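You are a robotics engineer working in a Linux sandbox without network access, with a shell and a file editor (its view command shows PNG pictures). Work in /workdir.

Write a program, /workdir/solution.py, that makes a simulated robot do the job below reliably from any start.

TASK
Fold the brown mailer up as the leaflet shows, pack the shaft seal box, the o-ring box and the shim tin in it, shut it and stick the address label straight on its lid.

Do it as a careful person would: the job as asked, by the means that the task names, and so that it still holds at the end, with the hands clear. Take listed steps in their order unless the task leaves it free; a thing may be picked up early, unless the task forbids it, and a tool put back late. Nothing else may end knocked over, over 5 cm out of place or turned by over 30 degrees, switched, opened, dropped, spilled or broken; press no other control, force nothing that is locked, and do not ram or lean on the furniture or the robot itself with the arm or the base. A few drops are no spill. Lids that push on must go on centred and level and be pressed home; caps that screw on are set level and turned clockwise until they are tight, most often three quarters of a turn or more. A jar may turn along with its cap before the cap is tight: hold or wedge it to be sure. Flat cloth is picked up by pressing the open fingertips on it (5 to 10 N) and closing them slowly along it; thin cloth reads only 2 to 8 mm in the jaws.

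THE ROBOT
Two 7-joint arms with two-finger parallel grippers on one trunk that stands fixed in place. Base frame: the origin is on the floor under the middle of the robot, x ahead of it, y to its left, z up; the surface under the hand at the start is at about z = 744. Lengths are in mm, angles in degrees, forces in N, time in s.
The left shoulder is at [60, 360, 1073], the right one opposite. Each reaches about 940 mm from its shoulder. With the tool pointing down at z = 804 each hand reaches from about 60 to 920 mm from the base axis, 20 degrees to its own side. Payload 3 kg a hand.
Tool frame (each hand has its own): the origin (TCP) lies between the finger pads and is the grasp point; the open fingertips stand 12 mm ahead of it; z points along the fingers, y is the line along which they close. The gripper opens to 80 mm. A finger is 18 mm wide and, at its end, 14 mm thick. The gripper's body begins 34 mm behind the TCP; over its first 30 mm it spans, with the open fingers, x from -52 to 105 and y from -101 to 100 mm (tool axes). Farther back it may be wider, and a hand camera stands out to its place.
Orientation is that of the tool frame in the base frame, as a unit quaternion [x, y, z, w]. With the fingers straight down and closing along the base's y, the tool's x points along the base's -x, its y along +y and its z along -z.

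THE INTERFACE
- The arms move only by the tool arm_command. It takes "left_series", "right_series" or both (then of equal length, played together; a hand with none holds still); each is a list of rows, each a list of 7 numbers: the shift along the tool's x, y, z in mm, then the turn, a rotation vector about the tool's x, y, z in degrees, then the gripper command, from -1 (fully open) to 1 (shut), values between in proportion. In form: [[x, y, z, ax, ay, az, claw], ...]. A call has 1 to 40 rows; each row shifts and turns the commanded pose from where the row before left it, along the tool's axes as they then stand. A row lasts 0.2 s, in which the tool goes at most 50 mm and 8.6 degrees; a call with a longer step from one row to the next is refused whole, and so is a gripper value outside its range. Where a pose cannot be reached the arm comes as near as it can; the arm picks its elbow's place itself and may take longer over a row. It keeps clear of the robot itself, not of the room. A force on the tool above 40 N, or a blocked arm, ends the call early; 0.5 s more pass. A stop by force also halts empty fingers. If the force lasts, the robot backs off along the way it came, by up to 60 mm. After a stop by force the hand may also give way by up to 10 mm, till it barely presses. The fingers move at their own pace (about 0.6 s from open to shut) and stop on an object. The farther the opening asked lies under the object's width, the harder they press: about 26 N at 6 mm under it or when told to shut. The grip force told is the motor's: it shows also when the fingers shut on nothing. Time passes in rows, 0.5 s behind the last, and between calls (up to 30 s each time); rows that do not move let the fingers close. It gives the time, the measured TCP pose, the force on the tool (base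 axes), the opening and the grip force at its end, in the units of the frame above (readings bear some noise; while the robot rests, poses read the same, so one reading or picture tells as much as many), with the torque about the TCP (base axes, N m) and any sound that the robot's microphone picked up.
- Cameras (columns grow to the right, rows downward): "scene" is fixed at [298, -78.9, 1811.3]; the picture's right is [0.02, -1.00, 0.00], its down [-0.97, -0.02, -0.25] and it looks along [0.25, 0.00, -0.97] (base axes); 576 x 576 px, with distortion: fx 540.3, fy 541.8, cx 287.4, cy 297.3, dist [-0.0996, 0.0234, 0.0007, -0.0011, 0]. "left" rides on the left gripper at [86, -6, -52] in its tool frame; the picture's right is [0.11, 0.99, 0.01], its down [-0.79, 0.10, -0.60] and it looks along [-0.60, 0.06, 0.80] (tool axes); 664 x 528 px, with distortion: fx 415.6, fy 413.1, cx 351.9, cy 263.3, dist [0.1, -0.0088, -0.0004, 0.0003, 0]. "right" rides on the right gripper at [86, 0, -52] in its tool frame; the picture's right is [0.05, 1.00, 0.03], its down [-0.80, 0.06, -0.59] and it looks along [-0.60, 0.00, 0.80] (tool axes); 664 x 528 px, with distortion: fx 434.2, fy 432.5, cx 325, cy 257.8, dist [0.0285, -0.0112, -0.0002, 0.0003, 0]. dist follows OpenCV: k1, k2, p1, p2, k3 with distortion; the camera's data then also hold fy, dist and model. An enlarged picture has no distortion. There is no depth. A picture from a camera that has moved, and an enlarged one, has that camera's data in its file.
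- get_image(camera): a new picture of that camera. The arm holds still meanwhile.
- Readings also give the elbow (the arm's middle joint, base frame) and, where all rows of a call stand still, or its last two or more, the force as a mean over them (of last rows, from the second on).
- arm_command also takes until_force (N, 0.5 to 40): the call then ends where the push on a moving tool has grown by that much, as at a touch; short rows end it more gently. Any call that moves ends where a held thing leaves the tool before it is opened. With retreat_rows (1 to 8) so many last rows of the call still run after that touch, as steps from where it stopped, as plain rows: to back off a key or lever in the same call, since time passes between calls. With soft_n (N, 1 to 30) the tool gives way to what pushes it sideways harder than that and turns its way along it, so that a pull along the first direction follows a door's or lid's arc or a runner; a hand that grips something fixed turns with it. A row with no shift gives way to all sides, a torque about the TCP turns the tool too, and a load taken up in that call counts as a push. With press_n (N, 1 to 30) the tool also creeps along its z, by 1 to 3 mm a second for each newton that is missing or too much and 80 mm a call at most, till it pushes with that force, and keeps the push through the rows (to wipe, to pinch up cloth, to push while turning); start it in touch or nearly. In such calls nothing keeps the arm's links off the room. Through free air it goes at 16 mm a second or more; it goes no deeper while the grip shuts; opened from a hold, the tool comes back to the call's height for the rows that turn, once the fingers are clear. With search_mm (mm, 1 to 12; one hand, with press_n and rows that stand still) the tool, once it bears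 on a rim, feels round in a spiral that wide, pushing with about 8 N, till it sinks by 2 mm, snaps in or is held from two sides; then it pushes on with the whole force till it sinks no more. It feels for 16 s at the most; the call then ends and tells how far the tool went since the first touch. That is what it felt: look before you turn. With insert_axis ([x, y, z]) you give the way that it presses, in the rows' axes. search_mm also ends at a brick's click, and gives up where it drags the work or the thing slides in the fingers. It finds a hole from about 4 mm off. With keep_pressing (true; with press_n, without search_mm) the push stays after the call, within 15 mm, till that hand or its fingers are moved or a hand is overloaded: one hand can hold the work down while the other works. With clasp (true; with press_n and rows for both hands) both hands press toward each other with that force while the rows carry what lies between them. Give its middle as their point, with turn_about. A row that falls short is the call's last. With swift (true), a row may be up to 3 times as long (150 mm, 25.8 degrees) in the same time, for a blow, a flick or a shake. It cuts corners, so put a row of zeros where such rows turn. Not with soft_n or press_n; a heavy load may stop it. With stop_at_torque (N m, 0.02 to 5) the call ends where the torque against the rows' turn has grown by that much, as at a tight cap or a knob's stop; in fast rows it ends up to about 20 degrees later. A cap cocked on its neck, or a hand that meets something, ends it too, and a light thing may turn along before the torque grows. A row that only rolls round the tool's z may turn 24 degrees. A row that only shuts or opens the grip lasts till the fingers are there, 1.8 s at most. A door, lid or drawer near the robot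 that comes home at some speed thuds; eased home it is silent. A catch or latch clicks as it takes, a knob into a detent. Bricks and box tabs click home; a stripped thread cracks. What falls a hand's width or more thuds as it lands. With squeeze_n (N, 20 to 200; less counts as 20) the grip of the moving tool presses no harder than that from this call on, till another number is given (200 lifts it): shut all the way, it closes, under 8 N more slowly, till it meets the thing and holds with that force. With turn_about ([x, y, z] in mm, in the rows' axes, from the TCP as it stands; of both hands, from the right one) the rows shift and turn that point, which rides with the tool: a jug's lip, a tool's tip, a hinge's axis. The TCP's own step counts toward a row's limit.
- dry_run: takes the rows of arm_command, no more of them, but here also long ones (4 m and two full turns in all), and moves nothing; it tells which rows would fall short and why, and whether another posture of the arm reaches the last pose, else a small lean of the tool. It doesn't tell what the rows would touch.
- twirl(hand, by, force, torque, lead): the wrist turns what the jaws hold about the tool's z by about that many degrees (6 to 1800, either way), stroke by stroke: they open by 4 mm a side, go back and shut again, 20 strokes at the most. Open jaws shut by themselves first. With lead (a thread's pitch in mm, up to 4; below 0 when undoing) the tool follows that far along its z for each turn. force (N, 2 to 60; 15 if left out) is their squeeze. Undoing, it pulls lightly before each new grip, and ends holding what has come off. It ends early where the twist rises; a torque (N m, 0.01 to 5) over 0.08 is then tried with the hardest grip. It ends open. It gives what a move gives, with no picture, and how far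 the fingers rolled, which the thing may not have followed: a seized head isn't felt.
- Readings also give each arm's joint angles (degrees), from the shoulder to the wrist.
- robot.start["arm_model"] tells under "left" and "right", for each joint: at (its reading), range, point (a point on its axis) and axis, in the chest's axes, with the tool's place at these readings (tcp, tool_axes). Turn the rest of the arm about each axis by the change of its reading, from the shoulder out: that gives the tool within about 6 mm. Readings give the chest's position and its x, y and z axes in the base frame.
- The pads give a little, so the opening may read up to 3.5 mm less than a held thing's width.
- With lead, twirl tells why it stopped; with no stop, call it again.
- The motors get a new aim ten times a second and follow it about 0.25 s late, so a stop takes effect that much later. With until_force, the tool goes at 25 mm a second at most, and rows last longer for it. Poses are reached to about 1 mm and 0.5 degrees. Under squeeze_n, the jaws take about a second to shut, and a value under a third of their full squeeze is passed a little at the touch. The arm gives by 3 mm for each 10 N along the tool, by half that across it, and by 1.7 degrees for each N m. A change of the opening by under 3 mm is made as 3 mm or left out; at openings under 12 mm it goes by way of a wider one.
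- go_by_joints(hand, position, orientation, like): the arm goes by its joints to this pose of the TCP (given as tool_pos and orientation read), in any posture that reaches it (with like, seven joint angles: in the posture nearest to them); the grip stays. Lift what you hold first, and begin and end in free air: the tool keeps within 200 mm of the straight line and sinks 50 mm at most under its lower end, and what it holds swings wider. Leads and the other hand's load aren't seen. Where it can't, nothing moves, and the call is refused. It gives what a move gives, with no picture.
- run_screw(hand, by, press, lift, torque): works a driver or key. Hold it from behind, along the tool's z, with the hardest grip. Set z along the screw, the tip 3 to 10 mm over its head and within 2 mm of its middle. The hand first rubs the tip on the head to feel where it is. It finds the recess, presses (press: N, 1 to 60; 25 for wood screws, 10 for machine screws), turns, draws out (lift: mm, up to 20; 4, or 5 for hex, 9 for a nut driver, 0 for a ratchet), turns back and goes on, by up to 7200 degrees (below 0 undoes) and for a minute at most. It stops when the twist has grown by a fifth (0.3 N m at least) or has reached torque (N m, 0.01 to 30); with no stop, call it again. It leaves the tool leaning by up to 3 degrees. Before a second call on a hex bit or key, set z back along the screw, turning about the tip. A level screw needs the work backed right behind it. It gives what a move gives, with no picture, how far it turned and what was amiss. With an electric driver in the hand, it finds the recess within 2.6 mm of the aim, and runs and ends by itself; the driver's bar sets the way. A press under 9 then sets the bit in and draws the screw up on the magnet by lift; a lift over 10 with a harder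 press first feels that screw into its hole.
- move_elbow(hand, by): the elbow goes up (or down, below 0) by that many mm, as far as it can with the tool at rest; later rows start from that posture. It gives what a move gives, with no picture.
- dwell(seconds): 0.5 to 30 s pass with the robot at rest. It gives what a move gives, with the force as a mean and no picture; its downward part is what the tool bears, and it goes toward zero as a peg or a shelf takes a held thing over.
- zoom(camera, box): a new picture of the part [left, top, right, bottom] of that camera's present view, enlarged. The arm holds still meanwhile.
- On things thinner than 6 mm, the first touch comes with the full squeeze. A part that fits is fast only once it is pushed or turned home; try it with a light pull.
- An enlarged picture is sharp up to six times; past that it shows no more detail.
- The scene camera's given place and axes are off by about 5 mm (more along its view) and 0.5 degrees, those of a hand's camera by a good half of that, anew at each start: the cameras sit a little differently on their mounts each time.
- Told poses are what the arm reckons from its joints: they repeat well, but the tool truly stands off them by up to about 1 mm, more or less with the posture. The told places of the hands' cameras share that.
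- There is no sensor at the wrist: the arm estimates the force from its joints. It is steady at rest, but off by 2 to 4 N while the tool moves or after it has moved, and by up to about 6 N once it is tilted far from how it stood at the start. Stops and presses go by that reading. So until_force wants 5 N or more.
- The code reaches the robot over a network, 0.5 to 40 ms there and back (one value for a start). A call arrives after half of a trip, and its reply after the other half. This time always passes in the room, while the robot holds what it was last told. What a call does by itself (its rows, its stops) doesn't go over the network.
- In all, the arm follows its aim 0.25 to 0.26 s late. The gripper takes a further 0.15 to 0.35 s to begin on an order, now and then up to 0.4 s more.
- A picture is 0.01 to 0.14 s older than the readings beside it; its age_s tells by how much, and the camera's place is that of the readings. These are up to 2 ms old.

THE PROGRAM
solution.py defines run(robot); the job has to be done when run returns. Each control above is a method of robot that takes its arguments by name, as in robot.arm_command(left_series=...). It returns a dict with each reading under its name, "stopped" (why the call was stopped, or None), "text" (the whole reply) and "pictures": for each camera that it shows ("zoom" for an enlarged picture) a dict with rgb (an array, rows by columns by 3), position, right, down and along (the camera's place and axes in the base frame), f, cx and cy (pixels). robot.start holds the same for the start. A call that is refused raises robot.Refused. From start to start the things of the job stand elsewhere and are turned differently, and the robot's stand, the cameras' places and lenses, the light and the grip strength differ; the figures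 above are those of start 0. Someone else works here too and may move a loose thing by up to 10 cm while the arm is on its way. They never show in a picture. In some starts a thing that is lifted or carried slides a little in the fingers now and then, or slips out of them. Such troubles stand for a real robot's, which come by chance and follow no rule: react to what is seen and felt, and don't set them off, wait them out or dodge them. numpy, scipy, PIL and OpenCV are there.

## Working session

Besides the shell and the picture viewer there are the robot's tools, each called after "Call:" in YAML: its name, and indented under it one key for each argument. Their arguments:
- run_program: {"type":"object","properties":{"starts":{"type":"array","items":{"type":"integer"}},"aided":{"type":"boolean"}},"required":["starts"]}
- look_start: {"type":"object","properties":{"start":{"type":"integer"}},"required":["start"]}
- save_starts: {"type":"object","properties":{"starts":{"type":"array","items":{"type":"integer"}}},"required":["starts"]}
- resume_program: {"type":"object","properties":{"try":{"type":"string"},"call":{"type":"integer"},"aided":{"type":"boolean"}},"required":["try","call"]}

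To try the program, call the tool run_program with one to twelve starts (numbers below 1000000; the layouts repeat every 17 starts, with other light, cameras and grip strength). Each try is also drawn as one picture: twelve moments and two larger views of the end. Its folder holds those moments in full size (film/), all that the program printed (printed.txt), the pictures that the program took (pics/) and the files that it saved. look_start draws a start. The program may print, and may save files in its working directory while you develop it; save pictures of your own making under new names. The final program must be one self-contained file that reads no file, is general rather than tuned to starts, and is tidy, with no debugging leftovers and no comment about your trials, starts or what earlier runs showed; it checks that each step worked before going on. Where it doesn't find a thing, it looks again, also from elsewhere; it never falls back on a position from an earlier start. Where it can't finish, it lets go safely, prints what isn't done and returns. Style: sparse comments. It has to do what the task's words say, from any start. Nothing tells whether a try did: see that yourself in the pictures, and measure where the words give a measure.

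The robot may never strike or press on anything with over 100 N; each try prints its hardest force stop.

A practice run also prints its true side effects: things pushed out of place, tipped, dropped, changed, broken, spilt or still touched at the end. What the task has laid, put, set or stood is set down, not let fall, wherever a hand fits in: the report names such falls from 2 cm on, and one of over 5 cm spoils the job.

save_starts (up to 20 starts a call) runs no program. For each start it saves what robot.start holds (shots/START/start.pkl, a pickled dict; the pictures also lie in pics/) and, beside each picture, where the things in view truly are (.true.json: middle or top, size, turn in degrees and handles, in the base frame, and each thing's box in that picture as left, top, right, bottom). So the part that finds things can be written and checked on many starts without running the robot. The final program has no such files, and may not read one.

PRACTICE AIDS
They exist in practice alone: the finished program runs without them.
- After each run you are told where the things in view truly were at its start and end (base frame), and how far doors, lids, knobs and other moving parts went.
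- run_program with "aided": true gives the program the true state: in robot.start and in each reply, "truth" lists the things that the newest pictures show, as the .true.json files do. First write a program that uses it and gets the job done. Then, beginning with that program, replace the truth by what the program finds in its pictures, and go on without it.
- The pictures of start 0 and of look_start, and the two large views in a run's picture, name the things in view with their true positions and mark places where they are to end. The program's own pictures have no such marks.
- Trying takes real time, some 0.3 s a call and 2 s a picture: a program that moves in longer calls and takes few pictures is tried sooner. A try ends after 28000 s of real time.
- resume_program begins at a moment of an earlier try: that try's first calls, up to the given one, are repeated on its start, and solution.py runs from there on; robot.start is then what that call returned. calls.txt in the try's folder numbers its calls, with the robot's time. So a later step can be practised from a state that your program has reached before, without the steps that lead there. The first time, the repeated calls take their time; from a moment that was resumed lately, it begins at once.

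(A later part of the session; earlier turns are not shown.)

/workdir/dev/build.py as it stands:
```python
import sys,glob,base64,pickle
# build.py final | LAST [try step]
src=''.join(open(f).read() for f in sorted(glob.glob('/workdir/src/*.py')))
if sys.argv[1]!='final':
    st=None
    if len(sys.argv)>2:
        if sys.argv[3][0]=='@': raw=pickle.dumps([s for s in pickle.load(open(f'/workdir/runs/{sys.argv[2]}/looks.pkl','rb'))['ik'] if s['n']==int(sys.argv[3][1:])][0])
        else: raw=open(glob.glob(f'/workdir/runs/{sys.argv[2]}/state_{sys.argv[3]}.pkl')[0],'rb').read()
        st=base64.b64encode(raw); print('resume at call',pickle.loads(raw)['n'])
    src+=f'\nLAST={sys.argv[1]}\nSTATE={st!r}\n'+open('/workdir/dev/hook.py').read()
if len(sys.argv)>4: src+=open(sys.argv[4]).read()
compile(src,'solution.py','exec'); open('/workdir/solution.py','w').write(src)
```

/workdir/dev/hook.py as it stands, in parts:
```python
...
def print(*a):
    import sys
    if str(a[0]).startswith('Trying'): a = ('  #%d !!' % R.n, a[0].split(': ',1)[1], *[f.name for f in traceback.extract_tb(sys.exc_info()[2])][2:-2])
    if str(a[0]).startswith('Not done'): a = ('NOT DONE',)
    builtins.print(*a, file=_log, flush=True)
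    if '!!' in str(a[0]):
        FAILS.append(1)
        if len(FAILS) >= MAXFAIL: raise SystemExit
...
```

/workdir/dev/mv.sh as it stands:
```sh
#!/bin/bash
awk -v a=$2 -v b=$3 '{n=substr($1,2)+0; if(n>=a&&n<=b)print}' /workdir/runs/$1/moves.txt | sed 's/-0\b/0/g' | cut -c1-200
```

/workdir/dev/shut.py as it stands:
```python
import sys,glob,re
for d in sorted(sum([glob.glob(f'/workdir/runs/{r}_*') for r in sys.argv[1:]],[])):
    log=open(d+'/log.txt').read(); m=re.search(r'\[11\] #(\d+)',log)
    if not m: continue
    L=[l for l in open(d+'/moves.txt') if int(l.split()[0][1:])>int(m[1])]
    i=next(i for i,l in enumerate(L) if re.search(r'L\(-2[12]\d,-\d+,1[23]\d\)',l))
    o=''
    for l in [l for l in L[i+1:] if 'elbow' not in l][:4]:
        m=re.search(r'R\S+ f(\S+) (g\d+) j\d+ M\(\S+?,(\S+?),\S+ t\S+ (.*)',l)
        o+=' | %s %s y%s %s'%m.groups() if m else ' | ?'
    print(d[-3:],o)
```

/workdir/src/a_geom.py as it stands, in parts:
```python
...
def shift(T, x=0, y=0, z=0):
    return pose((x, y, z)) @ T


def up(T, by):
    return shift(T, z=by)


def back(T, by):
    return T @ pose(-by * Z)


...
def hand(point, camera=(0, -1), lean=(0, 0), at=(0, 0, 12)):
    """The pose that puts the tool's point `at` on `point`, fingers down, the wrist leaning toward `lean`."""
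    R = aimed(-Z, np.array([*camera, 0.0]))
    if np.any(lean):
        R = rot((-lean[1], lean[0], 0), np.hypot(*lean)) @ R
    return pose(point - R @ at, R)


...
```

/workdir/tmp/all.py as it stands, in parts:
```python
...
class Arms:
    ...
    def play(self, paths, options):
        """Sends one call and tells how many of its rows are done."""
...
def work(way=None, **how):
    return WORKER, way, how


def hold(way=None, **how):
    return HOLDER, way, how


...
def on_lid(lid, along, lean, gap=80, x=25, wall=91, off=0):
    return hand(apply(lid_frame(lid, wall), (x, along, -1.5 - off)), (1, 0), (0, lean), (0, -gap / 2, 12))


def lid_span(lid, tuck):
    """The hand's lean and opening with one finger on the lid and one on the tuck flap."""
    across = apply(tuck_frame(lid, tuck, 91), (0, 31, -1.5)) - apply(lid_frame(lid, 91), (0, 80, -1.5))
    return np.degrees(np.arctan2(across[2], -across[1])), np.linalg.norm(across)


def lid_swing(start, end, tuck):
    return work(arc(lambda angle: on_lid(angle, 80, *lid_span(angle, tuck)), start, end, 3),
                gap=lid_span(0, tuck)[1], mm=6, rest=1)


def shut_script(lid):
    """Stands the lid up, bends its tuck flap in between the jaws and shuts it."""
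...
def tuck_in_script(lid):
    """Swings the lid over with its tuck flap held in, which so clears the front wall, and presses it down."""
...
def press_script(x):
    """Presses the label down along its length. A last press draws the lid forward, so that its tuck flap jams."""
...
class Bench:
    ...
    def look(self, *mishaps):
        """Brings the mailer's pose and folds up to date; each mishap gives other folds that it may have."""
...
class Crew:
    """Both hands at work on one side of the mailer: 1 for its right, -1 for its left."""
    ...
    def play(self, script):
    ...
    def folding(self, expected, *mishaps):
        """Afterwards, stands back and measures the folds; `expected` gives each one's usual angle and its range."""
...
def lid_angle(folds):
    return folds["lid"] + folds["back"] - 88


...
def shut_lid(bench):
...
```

Call:
resume_program:
  try: "090_start126"
  call: 531
  aided: true

```text
start 126: the program ran to its end; ended at 1007 s after 126 calls; force stops 12, the hardest at 88 N; side effects: none; picture: runs/092_start126/film.png
truly, at the start (base frame, mm): brown mailer middle [514.0, 74.0, 741.0], turned -38.0 degrees; shaft seal box middle [425.0, 507.0, 748.0], turned 66.0 degrees; brown mailer inside top [516.0, 77.0, 743.0], turned -38.0 degrees; o-ring box middle [595.0, 405.0, 749.0], turned 22.0 degrees; shim tin middle [422.0, 332.0, 749.0], turned -151.0 degrees; address label middle [715.0, -159.0, 815.0], turned -78.0 degrees; brown mailer right front ear middle [550.0, -68.0, 741.0], turned to -0.0 degrees (shut 90.0, open 0.0); brown mailer front wall middle [458.0, 3.0, 741.0], turned to 0.0 degrees (shut 90.0, open 0.0); brown mailer right outer wall middle [612.0, -3.0, 741.0], turned to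 -0.0 degrees (shut 90.0, open 0.0); brown mailer right wall top middle [640.0, -24.0, 741.0], turned to 0.0 degrees (shut 90.0, open 0.0); brown mailer left front ear middle [367.0, 76.0, 741.0], turned to -0.0 degrees (shut 90.0, open 0.0); brown mailer right inner wall middle [667.0, -46.0, 741.0], turned to 0.0 degrees (shut 90.0, open 0.0); brown mailer left lid wing middle [542.0, 281.0, 741.0], turned to 0.0 degrees (shut 90.0, open 0.0); brown mailer right back ear middle [660.0, 73.0, 741.0], turned to 0.0 degrees (shut 90.0, open 0.0); brown mailer left outer wall middle [416.0, 152.0, 741.0], turned to -0.0 degrees (shut 90.0, open 0.0); brown mailer back wall middle [570.0, 146.0, 741.0], turned to -0.0 degrees (shut 90.0, open 0.0)
truly, at the end (base frame, mm): brown mailer middle [570.0, 3.0, 741.0], turned -112.0 degrees; shaft seal box middle [605.0, 23.0, 751.0], turned 68.0 degrees; brown mailer inside top [574.0, 1.0, 743.0], turned -112.0 degrees; o-ring box middle [558.0, -26.0, 752.0], turned -24.0 degrees; shim tin middle [553.0, 45.0, 752.0], turned -134.0 degrees; address label middle [715.0, -159.0, 815.0], turned -78.0 degrees; brown mailer right lid wing middle [542.0, -75.0, 833.0], turned to 88.7 degrees (shut 90.0, open 0.0); brown mailer right wall top middle [536.0, -80.0, 805.0], turned to 79.9 degrees (shut 90.0, open 0.0); brown mailer left lid wing middle [605.0, 78.0, 833.0], turned to 89.1 degrees (shut 90.0, open 0.0); brown mailer tuck flap middle [532.0, 18.0, 877.0], turned to 77.6 degrees (shut 90.0, open 0.0); brown mailer right outer wall middle [535.0, -84.0, 773.0], turned to 89.6 degrees (shut 90.0, open 0.0); brown mailer lid middle [590.0, -5.0, 848.0], turned to 41.4 degrees (shut 90.0, open 0.0); brown mailer right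 inner wall middle [537.0, -77.0, 775.0], turned to 99.4 degrees (shut 90.0, open 0.0); brown mailer left wall top middle [604.0, 86.0, 805.0], turned to 86.9 degrees (shut 90.0, open 0.0); brown mailer left outer wall middle [606.0, 90.0, 773.0], turned to 89.6 degrees (shut 90.0, open 0.0); label feeder middle [754.0, -151.0, 777.0], turned -78.0 degrees
truly, parts that move: brown mailer right front ear turns from 90 (shut) to 0 (open) degrees: -0 at the start, -0 to 152.2 on the way, 89.5 at the end; brown mailer front wall turns from 90 (shut) to 0 (open) degrees: 0 at the start, 0 to 127.2 on the way, 90.8 at the end; brown mailer right outer wall turns from 90 (shut) to 0 (open) degrees: -0 at the start, -0 to 90.4 on the way, 89.6 at the end; brown mailer right wall top turns from 90 (shut) to 0 (open) degrees: 0 at the start, 0 to 94.7 on the way, 79.9 at the end; brown mailer left front ear turns from 90 (shut) to 0 (open) degrees: -0 at the start, -0 to 154.4 on the way, 89.5 at the end; brown mailer right inner wall turns from 90 (shut) to 0 (open) degrees: 0 at the start, 0 to 109.5 on the way, 99.4 at the end; brown mailer left lid wing turns from 90 (shut) to 0 (open) degrees: 0 at the start, -0.3 to 156.9 on the way, 89.1 at the end; brown mailer right back ear turns from 90 (shut) to 0 (open) degrees: 0 at the start, -28.3 to 148.6 on the way, 89.5 at the end
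```

```bash
cd /workdir && cut -c1-150 runs/092_start126/log.txt | head -24; dev/mv.sh 092_start126 548 585 | grep -v elbow | cut -d' ' -f1,7- | cut -c1-130
```

```text
[11] #533 t815 
  #533 look 0.99 ERR[-0.6 -1.6  0.4] t0
  #559 look 0.56,0.91,0.91 ERR[-0.2 -1.8  0.2] t0 L43/43 T64/63
  #579 look 0.36,1.00,1.00 moved(2,22,2) L45/45 T63/62
  #582 !! the lid is not shut
  #601 STOP row 2 (left hand): 88 N 
  #602 STOP row 21 (left hand): 45 N 
  #603 STOP row 7 (left hand): 42 N 
  #604 STOP row 8 (left hand): 49 N 
  #604 !! an arm is blocked play go
  #607 look 0.06,0.18,0.94,0.98,0.98,0.98 ERR[-0.7 -1.6  0.3] t0 moved(28,34,2) L42/43 T78/78 rR97/80! wL84/89! rL100/87!
  #611 look 0.99 ERR[-0.9 -1.8  0.3] t0 rR97/80! rL100/87!
  #626 STOP row 3 (left hand): 50 N 
  #627 STOP row 22 (left hand): 48 N 
  #628 STOP row 8 (left hand): 47 N 
  #629 STOP row 8 (left hand): 50 N 
  #629 !! an arm is blocked play go
  #631 look 0.06,0.22,0.94,0.94,0.94,0.94 ERR[ 0.  -1.8 -0.1] t0 moved(21,33,1) L43/44 T79/78 rR97/80! rL100/87!
  #635 look 0.99 ERR[-0.6 -1.5 -0.2] t0 rR97/80! rL100/87!
  #651 STOP row 2 (left hand): 63 N 
  #652 STOP row 25 (left hand): 48 N 
  #653 STOP row 8 (left hand): 45 N 
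  #654 STOP row 7 (left hand): 43 N 
  #654 !! an arm is blocked play go
#548 r(25,43,152) f(2,-1,3) g31 j35 M(0,-2,-1)/0 t0 
#549 r(25,43,152) f(2,-1,3) g31 j35 M(0,-2,-1)/0 t0 B91 sR90 rR80 iR100
#550 R(25,-19,111) f(0,0,0) g31 j43 M(1,2,-1)/0 t0 L50 T124
#551 R(25,-26,114) f(-1,-1,2) g44 j46 M(1,0,-1)/0 t0 T97
#552 R(25,-38,85) f(-1,-1,1) g44 j45 M(1,4,-1)/0 t0 L69 T90
#553 R(26,-42,84) f(0,1,1) g53 j45 M(1,3,-1)/0 t0 T79
#554 R(26,-50,68) f(6,-2,18) g52 j45 M(1,0,-1)/-1 t0 L87 T44
#555 R(26,-50,68) f(6,-3,18) g52 j45 M(1,0,-1)/-1 t0 
#556 R(25,-50,101) f(0,-1,0) g52 j47 M(1,0,-1)/-1 t0 L65 T63
#557 R(26,-49,172) f(-1,-1,-1) g52 j47 M(1,-1,-1)/-1 t0 L43
#558 R(273,134,312) f(1,-1,-1) g80 j37 M(1,-1,-1)/-1 t0 
#559 r(274,134,312) f(1,-1,-1) g80 j37 M(1,-1,-1)/-1 t0 
#563 R(25,-29,194) f(0,1,-2) g80 j47 M(0,-2,-1)/0 t0 
#564 R(25,-40,126) f(0,-2,0) g80 j48 M(0,-2,-1)/0 t0 L45
#565 R(25,-29,123) f(1,-1,0) g55 j47 M(0,-3,-1)/0 t0 T74
#566 R(25,-27,120) f(1,1,0) g50 j49 M(0,1,-1)/0 t0 L48 T80
#567 R(25,-24,117) f(0,-2,1) g45 j47 M(0,7,-1)/1 t0 L50 T84
#568 R(25,-20,115) f(-1,0,0) g38 j44 M(1,14,-1)/1 t0 L54
#569 R(26,-16,114) f(0,-1,0) g31 j43 M(2,20,-1)/2 t0 L56
#570 R(25,-18,110) f(0,1,1) g31 j43 M(2,22,-1)/2 t0 L59 T82
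#571 R(25,-19,111) f(0,0,-1) g34 j43 M(2,22,-1)/2 t0 T78
#572 R(25,-30,85) f(1,1,0) g34 j44 M(2,22,-1)/2 t0 L72
#573 R(25,-41,85) f(-1,2,-1) g53 j45 M(2,22,-1)/2 t0 
#574 R(25,-49,68) f(5,-1,16) g53 j45 M(2,22,-1)/2 t0 L87 T41
#575 R(25,-49,68) f(5,-1,16) g53 j45 M(2,22,-1)/2 t0 
#576 R(25,-49,102) f(1,-1,-1) g53 j48 M(2,22,-1)/1 t0 L70 T62
#577 R(25,-49,172) f(0,1,-2) g53 j46 M(2,22,-1)/1 t0 L45
#578 R(272,139,312) f(0,0,0) g80 j37 M(2,22,-1)/1 t0 
#579 r(272,140,312) f(1,-1,-2) g80 j38 M(2,22,-1)/1 t0 
#583 r(273,110,312) f(1,1,0) g80 j38 M(0,0,-1)/0 t0 
#584 R(275,132,312) f(0,0,-1) g80 j37 M(0,0,-1)/0 t0 
```

```bash
cd /workdir && dev/ed <<'EOF'
@@@
    """The same for a lid that has sprung half open."""
...
            *[lid_swing(lid, lid, tuck) for tuck in (70, 85, 100, 115, 130)], *tuck_in_script(lid)]
===
    """The same for a lid that has sprung half open; the other hand presses on the side wall's top."""
    start, press = on_lid(lid, 80, lid_span(lid, 70)[0]), hand((-96, 24, 65.5), (-1, 0), (-22, 0))
    return [hold(back(press, 90), gap=40, far=True), hold(shift(press, -3, 0, 8)), hold(up(press, -8), mm=3),
            work(back(start, 70), gap=80, far=True), work(start, mm=8),
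            *[lid_swing(lid, lid, tuck) for tuck in (70, 85, 100, 115, 130)], *tuck_in_script(lid),
            hold(back(press, 90), mm=15)]
EOF
cat > tmp/x2.py <<'EOF'

def _plan(b):
    def t(b):
        global RELAX
        crew = Crew(b, 1); crew.held = b.M; b.look(); folds = b.folds
        RELAX = FIRST
        shut = {"lid": (90, -70, 92), "tuck": (90, 50, 92), "back": (90,), ("wing", 1): (90,), ("wing", -1): (90,)}
        try:
            with crew.folding(shut, {"lid": 45, "tuck": 68}):
                crew.play(shut_script(lid_angle(folds)))
            RELAX = SECOND
            if lid_angle(folds) < 80: shut_lid(b)
            if lid_angle(folds) > 80: Crew(b, 1).play(press_script(20))
        except Trouble as e: print('trouble', e)
        raise SystemExit
    return [('x%d' % i, t) for i in range(14)]
FIRST, SECOND = 102, 125
EOF
python3 dev/build.py 13 090_start126 @531 tmp/x2.py
```

```text
resume at call 531
```

```bash
cd /workdir && cat tmp/x2.py && grep -n "RELAX" -r src solution.py | head && wc -l src/*.py
```

```text
def _plan(b):
    def t(b):
        global RELAX
        crew = Crew(b, 1); crew.held = b.M; b.look(); folds = b.folds
        RELAX = FIRST
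        shut = {"lid": (90, -70, 92), "tuck": (90, 50, 92), "back": (90,), ("wing", 1): (90,), ("wing", -1): (90,)}
        try:
            with crew.folding(shut, {"lid": 45, "tuck": 68}):
                crew.play(shut_script(lid_angle(folds)))
            RELAX = SECOND
            if lid_angle(folds) < 80: shut_lid(b)
            if lid_angle(folds) > 80: Crew(b, 1).play(press_script(20))
        except Trouble as e: print('trouble', e)
        raise SystemExit
    return [('x%d' % i, t) for i in range(14)]
FIRST, SECOND = 102, 125
src/d_scripts.py:282:RELAX = 123
src/d_scripts.py:292:    return [lid_swing(lid, 50, 130), lid_swing(50, 50, RELAX), lid_swing(50, 68, RELAX), work(press(68), gap=gap, mm=4, rest=1),
solution.py:1015:RELAX = 123
solution.py:1025:    return [lid_swing(lid, 50, 130), lid_swing(50, 50, RELAX), lid_swing(50, 68, RELAX), work(press(68), gap=gap, mm=4, rest=1),
solution.py:2151:        global RELAX
solution.py:2153:        RELAX = FIRST
solution.py:2158:            RELAX = SECOND
  210 src/a_geom.py
  295 src/b_arms.py
  228 src/c_vision.py
  363 src/d_scripts.py
  500 src/e_bench.py
  394 src/f_job.py
 1990 total
```

Call:
resume_program:
  try: "090_start126"
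  call: 531
  aided: true

```text
start 126: the program ran to its end; ended at 936 s after 75 calls; force stops 0; side effects: none; picture: runs/093_start126/film.png
truly, at the start (base frame, mm): brown mailer middle [514.0, 74.0, 741.0], turned -38.0 degrees; shaft seal box middle [425.0, 507.0, 748.0], turned 66.0 degrees; brown mailer inside top [516.0, 77.0, 743.0], turned -38.0 degrees; o-ring box middle [595.0, 405.0, 749.0], turned 22.0 degrees; shim tin middle [422.0, 332.0, 749.0], turned -151.0 degrees; address label middle [715.0, -159.0, 815.0], turned -78.0 degrees; brown mailer right front ear middle [550.0, -68.0, 741.0], turned to -0.0 degrees (shut 90.0, open 0.0); brown mailer front wall middle [458.0, 3.0, 741.0], turned to 0.0 degrees (shut 90.0, open 0.0); brown mailer right outer wall middle [612.0, -3.0, 741.0], turned to -0.0 degrees (shut 90.0, open 0.0); brown mailer right wall top middle [640.0, -24.0, 741.0], turned to 0.0 degrees (shut 90.0, open 0.0); brown mailer left front ear middle [367.0, 76.0, 741.0], turned to -0.0 degrees (shut 90.0, open 0.0); brown mailer right inner wall middle [667.0, -46.0, 741.0], turned to 0.0 degrees (shut 90.0, open 0.0); brown mailer left lid wing middle [542.0, 281.0, 741.0], turned to 0.0 degrees (shut 90.0, open 0.0); brown mailer right back ear middle [660.0, 73.0, 741.0], turned to 0.0 degrees (shut 90.0, open 0.0); brown mailer left outer wall middle [416.0, 152.0, 741.0], turned to -0.0 degrees (shut 90.0, open 0.0); brown mailer back wall middle [570.0, 146.0, 741.0], turned to -0.0 degrees (shut 90.0, open 0.0)
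truly, at the end (base frame, mm): brown mailer middle [495.0, 129.0, 741.0], turned -121.0 degrees; address label middle [715.0, -159.0, 815.0], turned -78.0 degrees; brown mailer lid middle [495.0, 129.0, 802.0], turned to 91.1 degrees (shut 90.0, open 0.0); brown mailer right wall top middle [448.0, 52.0, 805.0], turned to 79.8 degrees (shut 90.0, open 0.0); brown mailer front wall middle [444.0, 160.0, 773.0], turned to 89.2 degrees (shut 90.0, open 0.0); brown mailer tuck flap middle [447.0, 158.0, 772.0], turned to 88.5 degrees (shut 90.0, open 0.0); brown mailer right lid wing middle [453.0, 58.0, 779.0], turned to 89.1 degrees (shut 90.0, open 0.0); brown mailer right inner wall middle [450.0, 55.0, 775.0], turned to 99.4 degrees (shut 90.0, open 0.0); brown mailer right outer wall middle [447.0, 49.0, 773.0], turned to 89.6 degrees (shut 90.0, open 0.0); brown mailer left wall top middle [542.0, 206.0, 805.0], turned to 86.8 degrees (shut 90.0, open 0.0); brown mailer back wall middle [545.0, 99.0, 773.0], turned to 91.2 degrees (shut 90.0, open 0.0); brown mailer left lid wing middle [539.0, 199.0, 779.0], turned to 89.1 degrees (shut 90.0, open 0.0); brown mailer left front ear middle [514.0, 223.0, 772.0], turned to 89.5 degrees (shut 90.0, open 0.0); brown mailer left inner wall middle [540.0, 203.0, 774.0], turned to 92.6 degrees (shut 90.0, open 0.0); brown mailer left outer wall middle [544.0, 209.0, 773.0], turned to 89.6 degrees (shut 90.0, open 0.0); label feeder middle [754.0, -151.0, 777.0], turned -78.0 degrees
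truly, parts that move: brown mailer right front ear turns from 90 (shut) to 0 (open) degrees: -0 at the start, -0 to -0 on the way, -0 at the end; brown mailer front wall turns from 90 (shut) to 0 (open) degrees: 0 at the start, 0 to 91.2 on the way, 89.2 at the end; brown mailer right outer wall turns from 90 (shut) to 0 (open) degrees: -0 at the start, -0 to 89.7 on the way, 89.6 at the end; brown mailer right wall top turns from 90 (shut) to 0 (open) degrees: 0 at the start, 0 to 79.8 on the way, 79.8 at the end; brown mailer left front ear turns from 90 (shut) to 0 (open) degrees: -0 at the start, -0 to 89.5 on the way, 89.5 at the end; brown mailer right inner wall turns from 90 (shut) to 0 (open) degrees: 0 at the start, 0 to 99.5 on the way, 99.4 at the end; brown mailer left lid wing turns from 90 (shut) to 0 (open) degrees: 0 at the start, 0 to 89.2 on the way, 89.1 at the end; brown mailer right back ear turns from 90 (shut) to 0 (open) degrees: 0 at the start, 0 to 0 on the way, 0 at the end
```

```bash
cd /workdir && cut -c1-150 runs/093_start126/log.txt | tail -40; cat runs/093_start126/printed.txt | tail; python3 dev/shut.py 093
```

```text
[11] #533 t815 
  #533 look 0.99 ERR[-0.6 -1.7  0.4] t0
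  #559 look 0.63,0.98,0.98 ERR[-0.5 -1.8 -0.4] t0 L43/43 T64/63
  #584 look 0.99,0.66,0.98 ERR[ 0.2 -1.5  0.2] t0 L90/91 T90
end #606 t936 cpu 5 real 200
126  | (-0,0,1) g31 y0 L50 T125 | (1,-0,0) g44 y0 T98 | (1,0,2) g44 y3 L68 T92 | (-1,1,-0) g53 y2 T80
```

```bash
cd /workdir && sed -n 225,363p src/d_scripts.py
```

```text
            work(gap=50, rest=3), work(back(pinch(-65), 60), mm=20)]


def wing_script(lid, over):
    def push(angle):
        c, s = cs(angle)
        R = hand((0, 0, 0), lean=(np.interp(angle, [70, 160], [40, 15]), -14))[:3, :3]
        flank = np.interp(angle, [50, 80], [1, 0])
        reach = 41 + 12 * flank
        T = lid_frame(lid + np.interp(angle, [0, 20, 90, 160], [0, 5, 0, -8]))
        point = apply(T, (82.3 + reach * c + 1.5 * s, 62, reach * s - 1.5 * c))
        return pose(point + R @ (14 * flank * unit((0, -12, 42)) - [0, 14, 12]), R)

    return [work(shift(push(0), 40, 0, 110), gap=0, far=True), work(shift(push(0), 18)), work(push(0), mm=8),
            work(arc(push, 0, over, 10), rest=34),
            work(arc(push, over, 80, 12) + [shift(push(80), 25), shift(push(80), 60, 0, 60)])]


def on_lid(lid, along, lean, gap=80, x=25, wall=91, off=0):
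    return hand(apply(lid_frame(lid, wall), (x, along, -1.5 - off)), (1, 0), (0, lean), (0, -gap / 2, 12))


def lid_span(lid, tuck):
    """The hand's lean and opening with one finger on the lid and one on the tuck flap."""
    across = apply(tuck_frame(lid, tuck, 91), (0, 31, -1.5)) - apply(lid_frame(lid, 91), (0, 80, -1.5))
    return np.degrees(np.arctan2(across[2], -across[1])), np.linalg.norm(across)


def lid_swing(start, end, tuck):
    return work(arc(lambda angle: on_lid(angle, 80, *lid_span(angle, tuck)), start, end, 3),
                gap=lid_span(0, tuck)[1], mm=6, rest=1)


def shut_script(lid):
    """Stands the lid up, bends its tuck flap in between the jaws and shuts it."""
    def push(angle):
        return on_lid(angle, 106, np.interp(angle, [-70, -25, 10], [30, 10, -10]), x=40, wall=88,
                      off=np.interp(angle, [-70, 0], [4, 0]))

    low = min(lid, 0) - 2
    return [work(shift(push(low), 0, 20, 110), gap=80, far=True), work(shift(push(low), 0, 20, -2)),
            work(push(low), mm=8), work(arc(push, low, 6, 5), rest=2),
            work([on_lid(0, 100, 10), on_lid(0, 80, lid_span(0, 78)[0])]),
            *[lid_swing(0, 0, tuck) for tuck in (78, 95, 112, 130)],
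            hold(SIDE_GRIP), hold(gap=30, rest=2),
            hold([back(SIDE_GRIP, 45), hand((-220, -90, 130), lean=(0, -10))], free=True), *tuck_in_script(0)]


def reshut_script(lid):
    """The same for a lid that has sprung half open; the other hand presses on the side wall's top."""
    start, press = on_lid(lid, 80, lid_span(lid, 70)[0]), hand((-96, 24, 65.5), (-1, 0), (-22, 0))
    return [hold(back(press, 90), gap=40, far=True), hold(shift(press, -3, 0, 8)), hold(up(press, -8), mm=3),
            work(back(start, 70), gap=80, far=True), work(start, mm=8),
            *[lid_swing(lid, lid, tuck) for tuck in (70, 85, 100, 115, 130)], *tuck_in_script(lid),
            hold(back(press, 90), mm=15)]


RELAX = 123


def tuck_in_script(lid):
    """Swings the lid over with its tuck flap held in, which so clears the front wall, and presses it down."""
    lean, gap = np.add(lid_span(68, 115), (10, 15))

    def press(angle):
        return on_lid(angle, 80, np.interp(angle, [68, 74, 90], [lean, 0, 3]), gap)

    return [lid_swing(lid, 50, 130), lid_swing(50, 50, RELAX), lid_swing(50, 68, RELAX), work(press(68), gap=gap, mm=4, rest=1),
            work(arc(press, 68, 93, 2), rest=30), work(up(press(93), 40), mm=8), work(up(press(93), 110))]


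LABEL_X = 20


def label_hand(x, y, z, swivel):
    """Fingers leaning over from the front, the jaws closing across the label's faces."""
    T = hand((x, y, z), (1, 0), (0, -52))
    return T @ hinge(12 * Z, Y, -swivel)


def label_lay(x, swivel, free):
    """The hand's pose while so much of the label is still in the air."""
    return label_hand(x, -33 + 0.29 * free, 64.5 + 0.71 * free, swivel)


def label_scripts(x, y, swivel):
    """The first lands the label's far end on the lid and pins it there, the second lets go."""
    high, landed, low = (shift(label_lay(x, swivel, free), y=y) for free in (71, 68, 21))
    pin = hand((x - 4, y + 24, 63.5), (-1, 1), (-30, 25), (9, 0, 12))
    loose = low @ pose(-5 * Y)
    return ([work(up(high, 30), gap=0, far=True), hold(back(pin, 150), gap=0, far=True), LOOK,
             work([up(high, 30), up(high, 6)], mm=20), work([landed, low], mm=4, rest=1),
             hold([back(pin, 150), up(pin, 12)], mm=25), hold(up(pin, -4), mm=4, rest=2)],
            [work(loose, gap=12, rest=4), work(shift(loose, 0, -38), mm=3),
             work(hand((170, -100, 170), (1, 0), (0, -20))), hold(up(pin, 50), mm=15)])


def press_script(x):
    """Presses the label down along its length. A last press draws the lid forward, so that its tuck flap jams."""
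    spots = [hand((x, y, 63.5), (-1, 1), (-10, 10), (9, 0, 12)) for y in (34, 12, -5, -20, -34)]
    script, last = [hold(up(spots[0], 60), gap=0, far=True)], spots[-1]
    for spot in spots:
        script += [hold(up(spot, 14), mm=15), hold(up(spot, -4), mm=4, rest=2), hold(up(spot, 20), mm=15)]
    return script + [hold([up(last, -4), shift(last, 0, -4, -4)], mm=4, rest=3), hold(shift(last, 0, -4, 70), mm=15)]


def mirrored(way, side):
    return np.diag([side, 1, 1, 1.0]) @ np.reshape(way, (-1, 4, 4)) @ np.diag([1, side, 1, 1.0])


def key_moments(script, side):
    """A few distinct moments of a script, each with the hands' poses and openings."""
    names = HANDS[::-side]
    poses, gaps, moments = {}, dict.fromkeys(HANDS, 0), []

    def alike(a, b):
        return a.keys() == b.keys() and all(
            np.linalg.norm(np.concatenate(step(a[h], b[h])) * [1, 1, 1, 3, 3, 3]) < 60 for h in a)

    for role, way, how in script:
        if role is not None:
            gaps[names[role]] = how.get("gap", gaps[names[role]])
        if way is not None:
            way = mirrored(way, side)
            for poses[names[role]] in [way[0], way[-1], *way]:
                if not any(alike(poses, other) for other, _ in moments):
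                    moments.append((dict(poses), dict(gaps)))
    return moments


def cage_tip(corner, camera, play):
    """A shut fingertip on the table in an inner corner of the flat blank."""
    x, y = corner
    normals, offsets = ([(x, 0), (0.34 * x, 0.94)], (77, 243.9)) if y == 2 else ([(x, 0), (0, y)], (143.7, 60.3))
    bulk = np.abs(normals @ hand(Z, camera)[:2, :2]) @ (9, 14)
    return hand(np.r_[np.linalg.solve(normals, bulk + offsets + play), -1.5], camera)


CAGES = [pair[::order] for x in (1, -1) for pair in (((x, -1), (-x, 1)), ((x, -1), (-x, 2))) for order in (1, -1)]
```

```bash
cd /workdir && dev/mv.sh 093_start126 556 606 | grep -v elbow | cut -c1-200
```

```text
#556  l(-221,-90,130) f(-1,0,0) g30 j38 R(26,-50,102) f(0,-1,0) g52 j47 M(0,-3,-1)/-2 t0 L65 T63
#557  l(-221,-90,130) f(-1,1,1) g30 j38 R(26,-49,173) f(0,1,0) g52 j47 M(0,-3,-1)/-2 t0 L43
#558  l(-221,-90,130) f(0,0,0) g30 j38 R(273,135,312) f(0,-1,0) g80 j37 M(0,-3,-1)/-2 t0 
#559  L(-217,-151,311) f(1,0,-1) g80 j30 r(274,136,313) f(1,1,0) g80 j37 M(0,-3,-1)/-2 t0 
#563  L(-143,-5,175) f(1,-1,0) g40 j30 r(270,143,313) f(2,0,0) g80 j37 M(-1,-2,-1)/0 t0 
#564  L(-130,24,148) f(-1,-1,0) g40 j29 r(270,142,313) f(1,0,0) g80 j37 M(-1,-2,-1)/0 t0 
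#565  L(-98,25,73) f(0,0,1) g40 j25 r(270,143,313) f(2,0,0) g80 j37 M(-1,-2,-1)/0 t0 
#566  L(-96,25,64) f(-2,-5,19) g39 j25 r(270,142,313) f(2,-1,0) g80 j37 M(-1,-2,-1)/0 t0 
#567  l(-96,25,64) f(-2,-3,18) g39 j25 R(26,-30,195) f(2,-2,-1) g80 j47 M(-1,-2,-1)/0 t0 
#568  l(-96,25,64) f(-2,-4,19) g39 j25 R(26,-41,125) f(0,-2,0) g80 j47 M(-1,-2,-1)/0 t0 L46
#569  l(-96,25,64) f(-2,-4,18) g39 j25 R(26,-29,124) f(-1,-1,0) g55 j47 M(-1,-2,-1)/0 t0 T69
#570  l(-96,25,64) f(-2,-5,18) g39 j25 R(26,-26,120) f(0,1,-1) g50 j49 M(-1,-1,-1)/0 t0 T84
#571  l(-96,25,64) f(-2,-3,18) g39 j24 R(26,-24,118) f(1,-1,1) g45 j46 M(0,0,-1)/0 t0 L48 T96
#572  l(-96,25,64) f(-2,-3,17) g39 j24 R(26,-20,117) f(0,-2,1) g38 j44 M(0,0,-1)/1 t0 B89 T109
#573  l(-96,25,64) f(-2,-3,17) g39 j24 R(26,-16,115) f(-1,-1,1) g31 j42 M(0,0,-1)/1 t0 T124
#574  l(-96,25,64) f(-2,-2,17) g39 j24 R(26,-19,111) f(0,-1,1) g31 j42 M(0,0,-1)/1 t0 L52
#575  l(-96,25,64) f(-2,-2,17) g39 j24 R(26,-21,112) f(0,-2,2) g34 j42 M(0,0,-1)/1 t0 T117
#576  l(-96,25,64) f(-1,-2,17) g39 j24 R(26,-30,85) f(0,-1,1) g33 j44 M(1,0,-1)/1 t0 L69 T120
#577  l(-96,25,64) f(-2,-3,17) g39 j24 R(26,-41,85) f(0,0,0) g53 j45 M(1,0,-1)/1 t0 L68 T104
#578  l(-96,26,64) f(-2,-2,17) g39 j24 R(26,-50,63) f(1,-1,4) g53 j45 M(1,0,-1)/1 t0 L92 T88
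#579  l(-96,26,64) f(-2,-2,17) g39 j24 R(26,-50,63) f(1,-1,5) g53 j45 M(1,0,-1)/1 t0 
#580  l(-96,26,64) f(-2,-2,17) g39 j24 R(26,-49,102) f(0,-1,-1) g53 j49 M(1,0,-1)/1 t0 
#581  l(-96,26,64) f(-2,-2,16) g39 j24 R(26,-49,172) f(0,-1,0) g53 j45 M(1,0,-1)/1 t0 B91
#582  L(-129,25,148) f(-1,0,-1) g40 j28 r(25,-49,172) f(-1,0,-1) g53 j45 M(1,0,-1)/1 t0 
#583  l(-129,25,148) f(-1,-1,2) g40 j28 R(272,142,312) f(0,0,0) g80 j38 M(1,0,-1)/1 t0 
#584  L(-213,-156,310) f(0,1,-1) g80 j31 r(272,142,312) f(2,0,0) g80 j38 M(1,0,-1)/1 t0 
#588  L(26,28,125) f(0,0,-1) g0 j31 r(273,138,313) f(1,1,-1) g80 j38 M(0,-2,-1)/0 t0 
#589  L(27,28,79) f(0,0,0) g0 j28 r(273,138,313) f(3,0,-1) g80 j38 M(0,-2,-1)/0 t0 
#590  L(26,29,66) f(-1,-4,12) g0 j28 r(273,138,313) f(2,0,-1) g80 j38 M(0,-2,-1)/0 t0 
#591  L(27,29,85) f(0,0,1) g0 j28 r(273,138,313) f(1,1,0) g80 j38 M(0,-2,-1)/0 t0 
#593  L(27,6,79) f(0,0,0) g0 j44 r(273,138,313) f(1,0,0) g80 j38 M(0,-2,-1)/0 t0 
#594  L(27,6,65) f(-1,-6,15) g0 j43 r(273,138,313) f(1,0,0) g80 j38 M(0,-2,-1)/0 t0 
#595  L(26,6,84) f(0,0,0) g0 j45 r(273,138,313) f(2,-1,0) g80 j38 M(0,-2,-1)/0 t0 
#596  L(26,-10,79) f(1,0,0) g0 j46 r(273,138,313) f(2,0,-1) g80 j38 M(0,-2,-1)/0 t0 
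#597  L(26,-11,65) f(-1,-3,12) g0 j45 r(273,138,313) f(2,-1,-1) g80 j38 M(0,-2,-1)/0 t0 
#598  L(26,-11,84) f(0,-1,0) g0 j46 r(273,138,313) f(2,0,-1) g80 j38 M(0,-2,-1)/0 t0 
#599  L(27,-26,79) f(0,-1,0) g0 j47 r(273,138,313) f(2,-1,-2) g80 j38 M(0,-2,-1)/0 t0 
#600  L(26,-25,64) f(0,-4,11) g0 j46 r(273,138,313) f(1,0,-1) g80 j38 M(0,-2,-1)/0 t0 
#601  L(27,-26,84) f(0,0,0) g0 j47 r(273,138,313) f(2,-1,0) g80 j38 M(0,-2,-1)/0 t0 
#602  L(26,-39,79) f(0,0,0) g0 j48 r(273,138,313) f(2,-1,0) g80 j38 M(0,-2,-1)/0 t0 
#603  L(26,-39,63) f(0,-3,10) g0 j47 r(273,138,313) f(1,-1,0) g80 j38 M(0,-2,-1)/0 t0 
#604  L(26,-39,84) f(-1,-1,0) g0 j48 r(273,138,313) f(1,-1,0) g80 j38 M(0,-2,-1)/0 t0 
#605  L(27,-41,64) f(0,4,8) g0 j47 r(273,138,313) f(1,0,1) g80 j38 M(1,-2,-1)/0 t0 
#606  L(26,-44,135) f(0,-1,0) g0 j48 r(273,138,313) f(1,-1,0) g80 j38 M(0,-4,-1)/0 t0 
```

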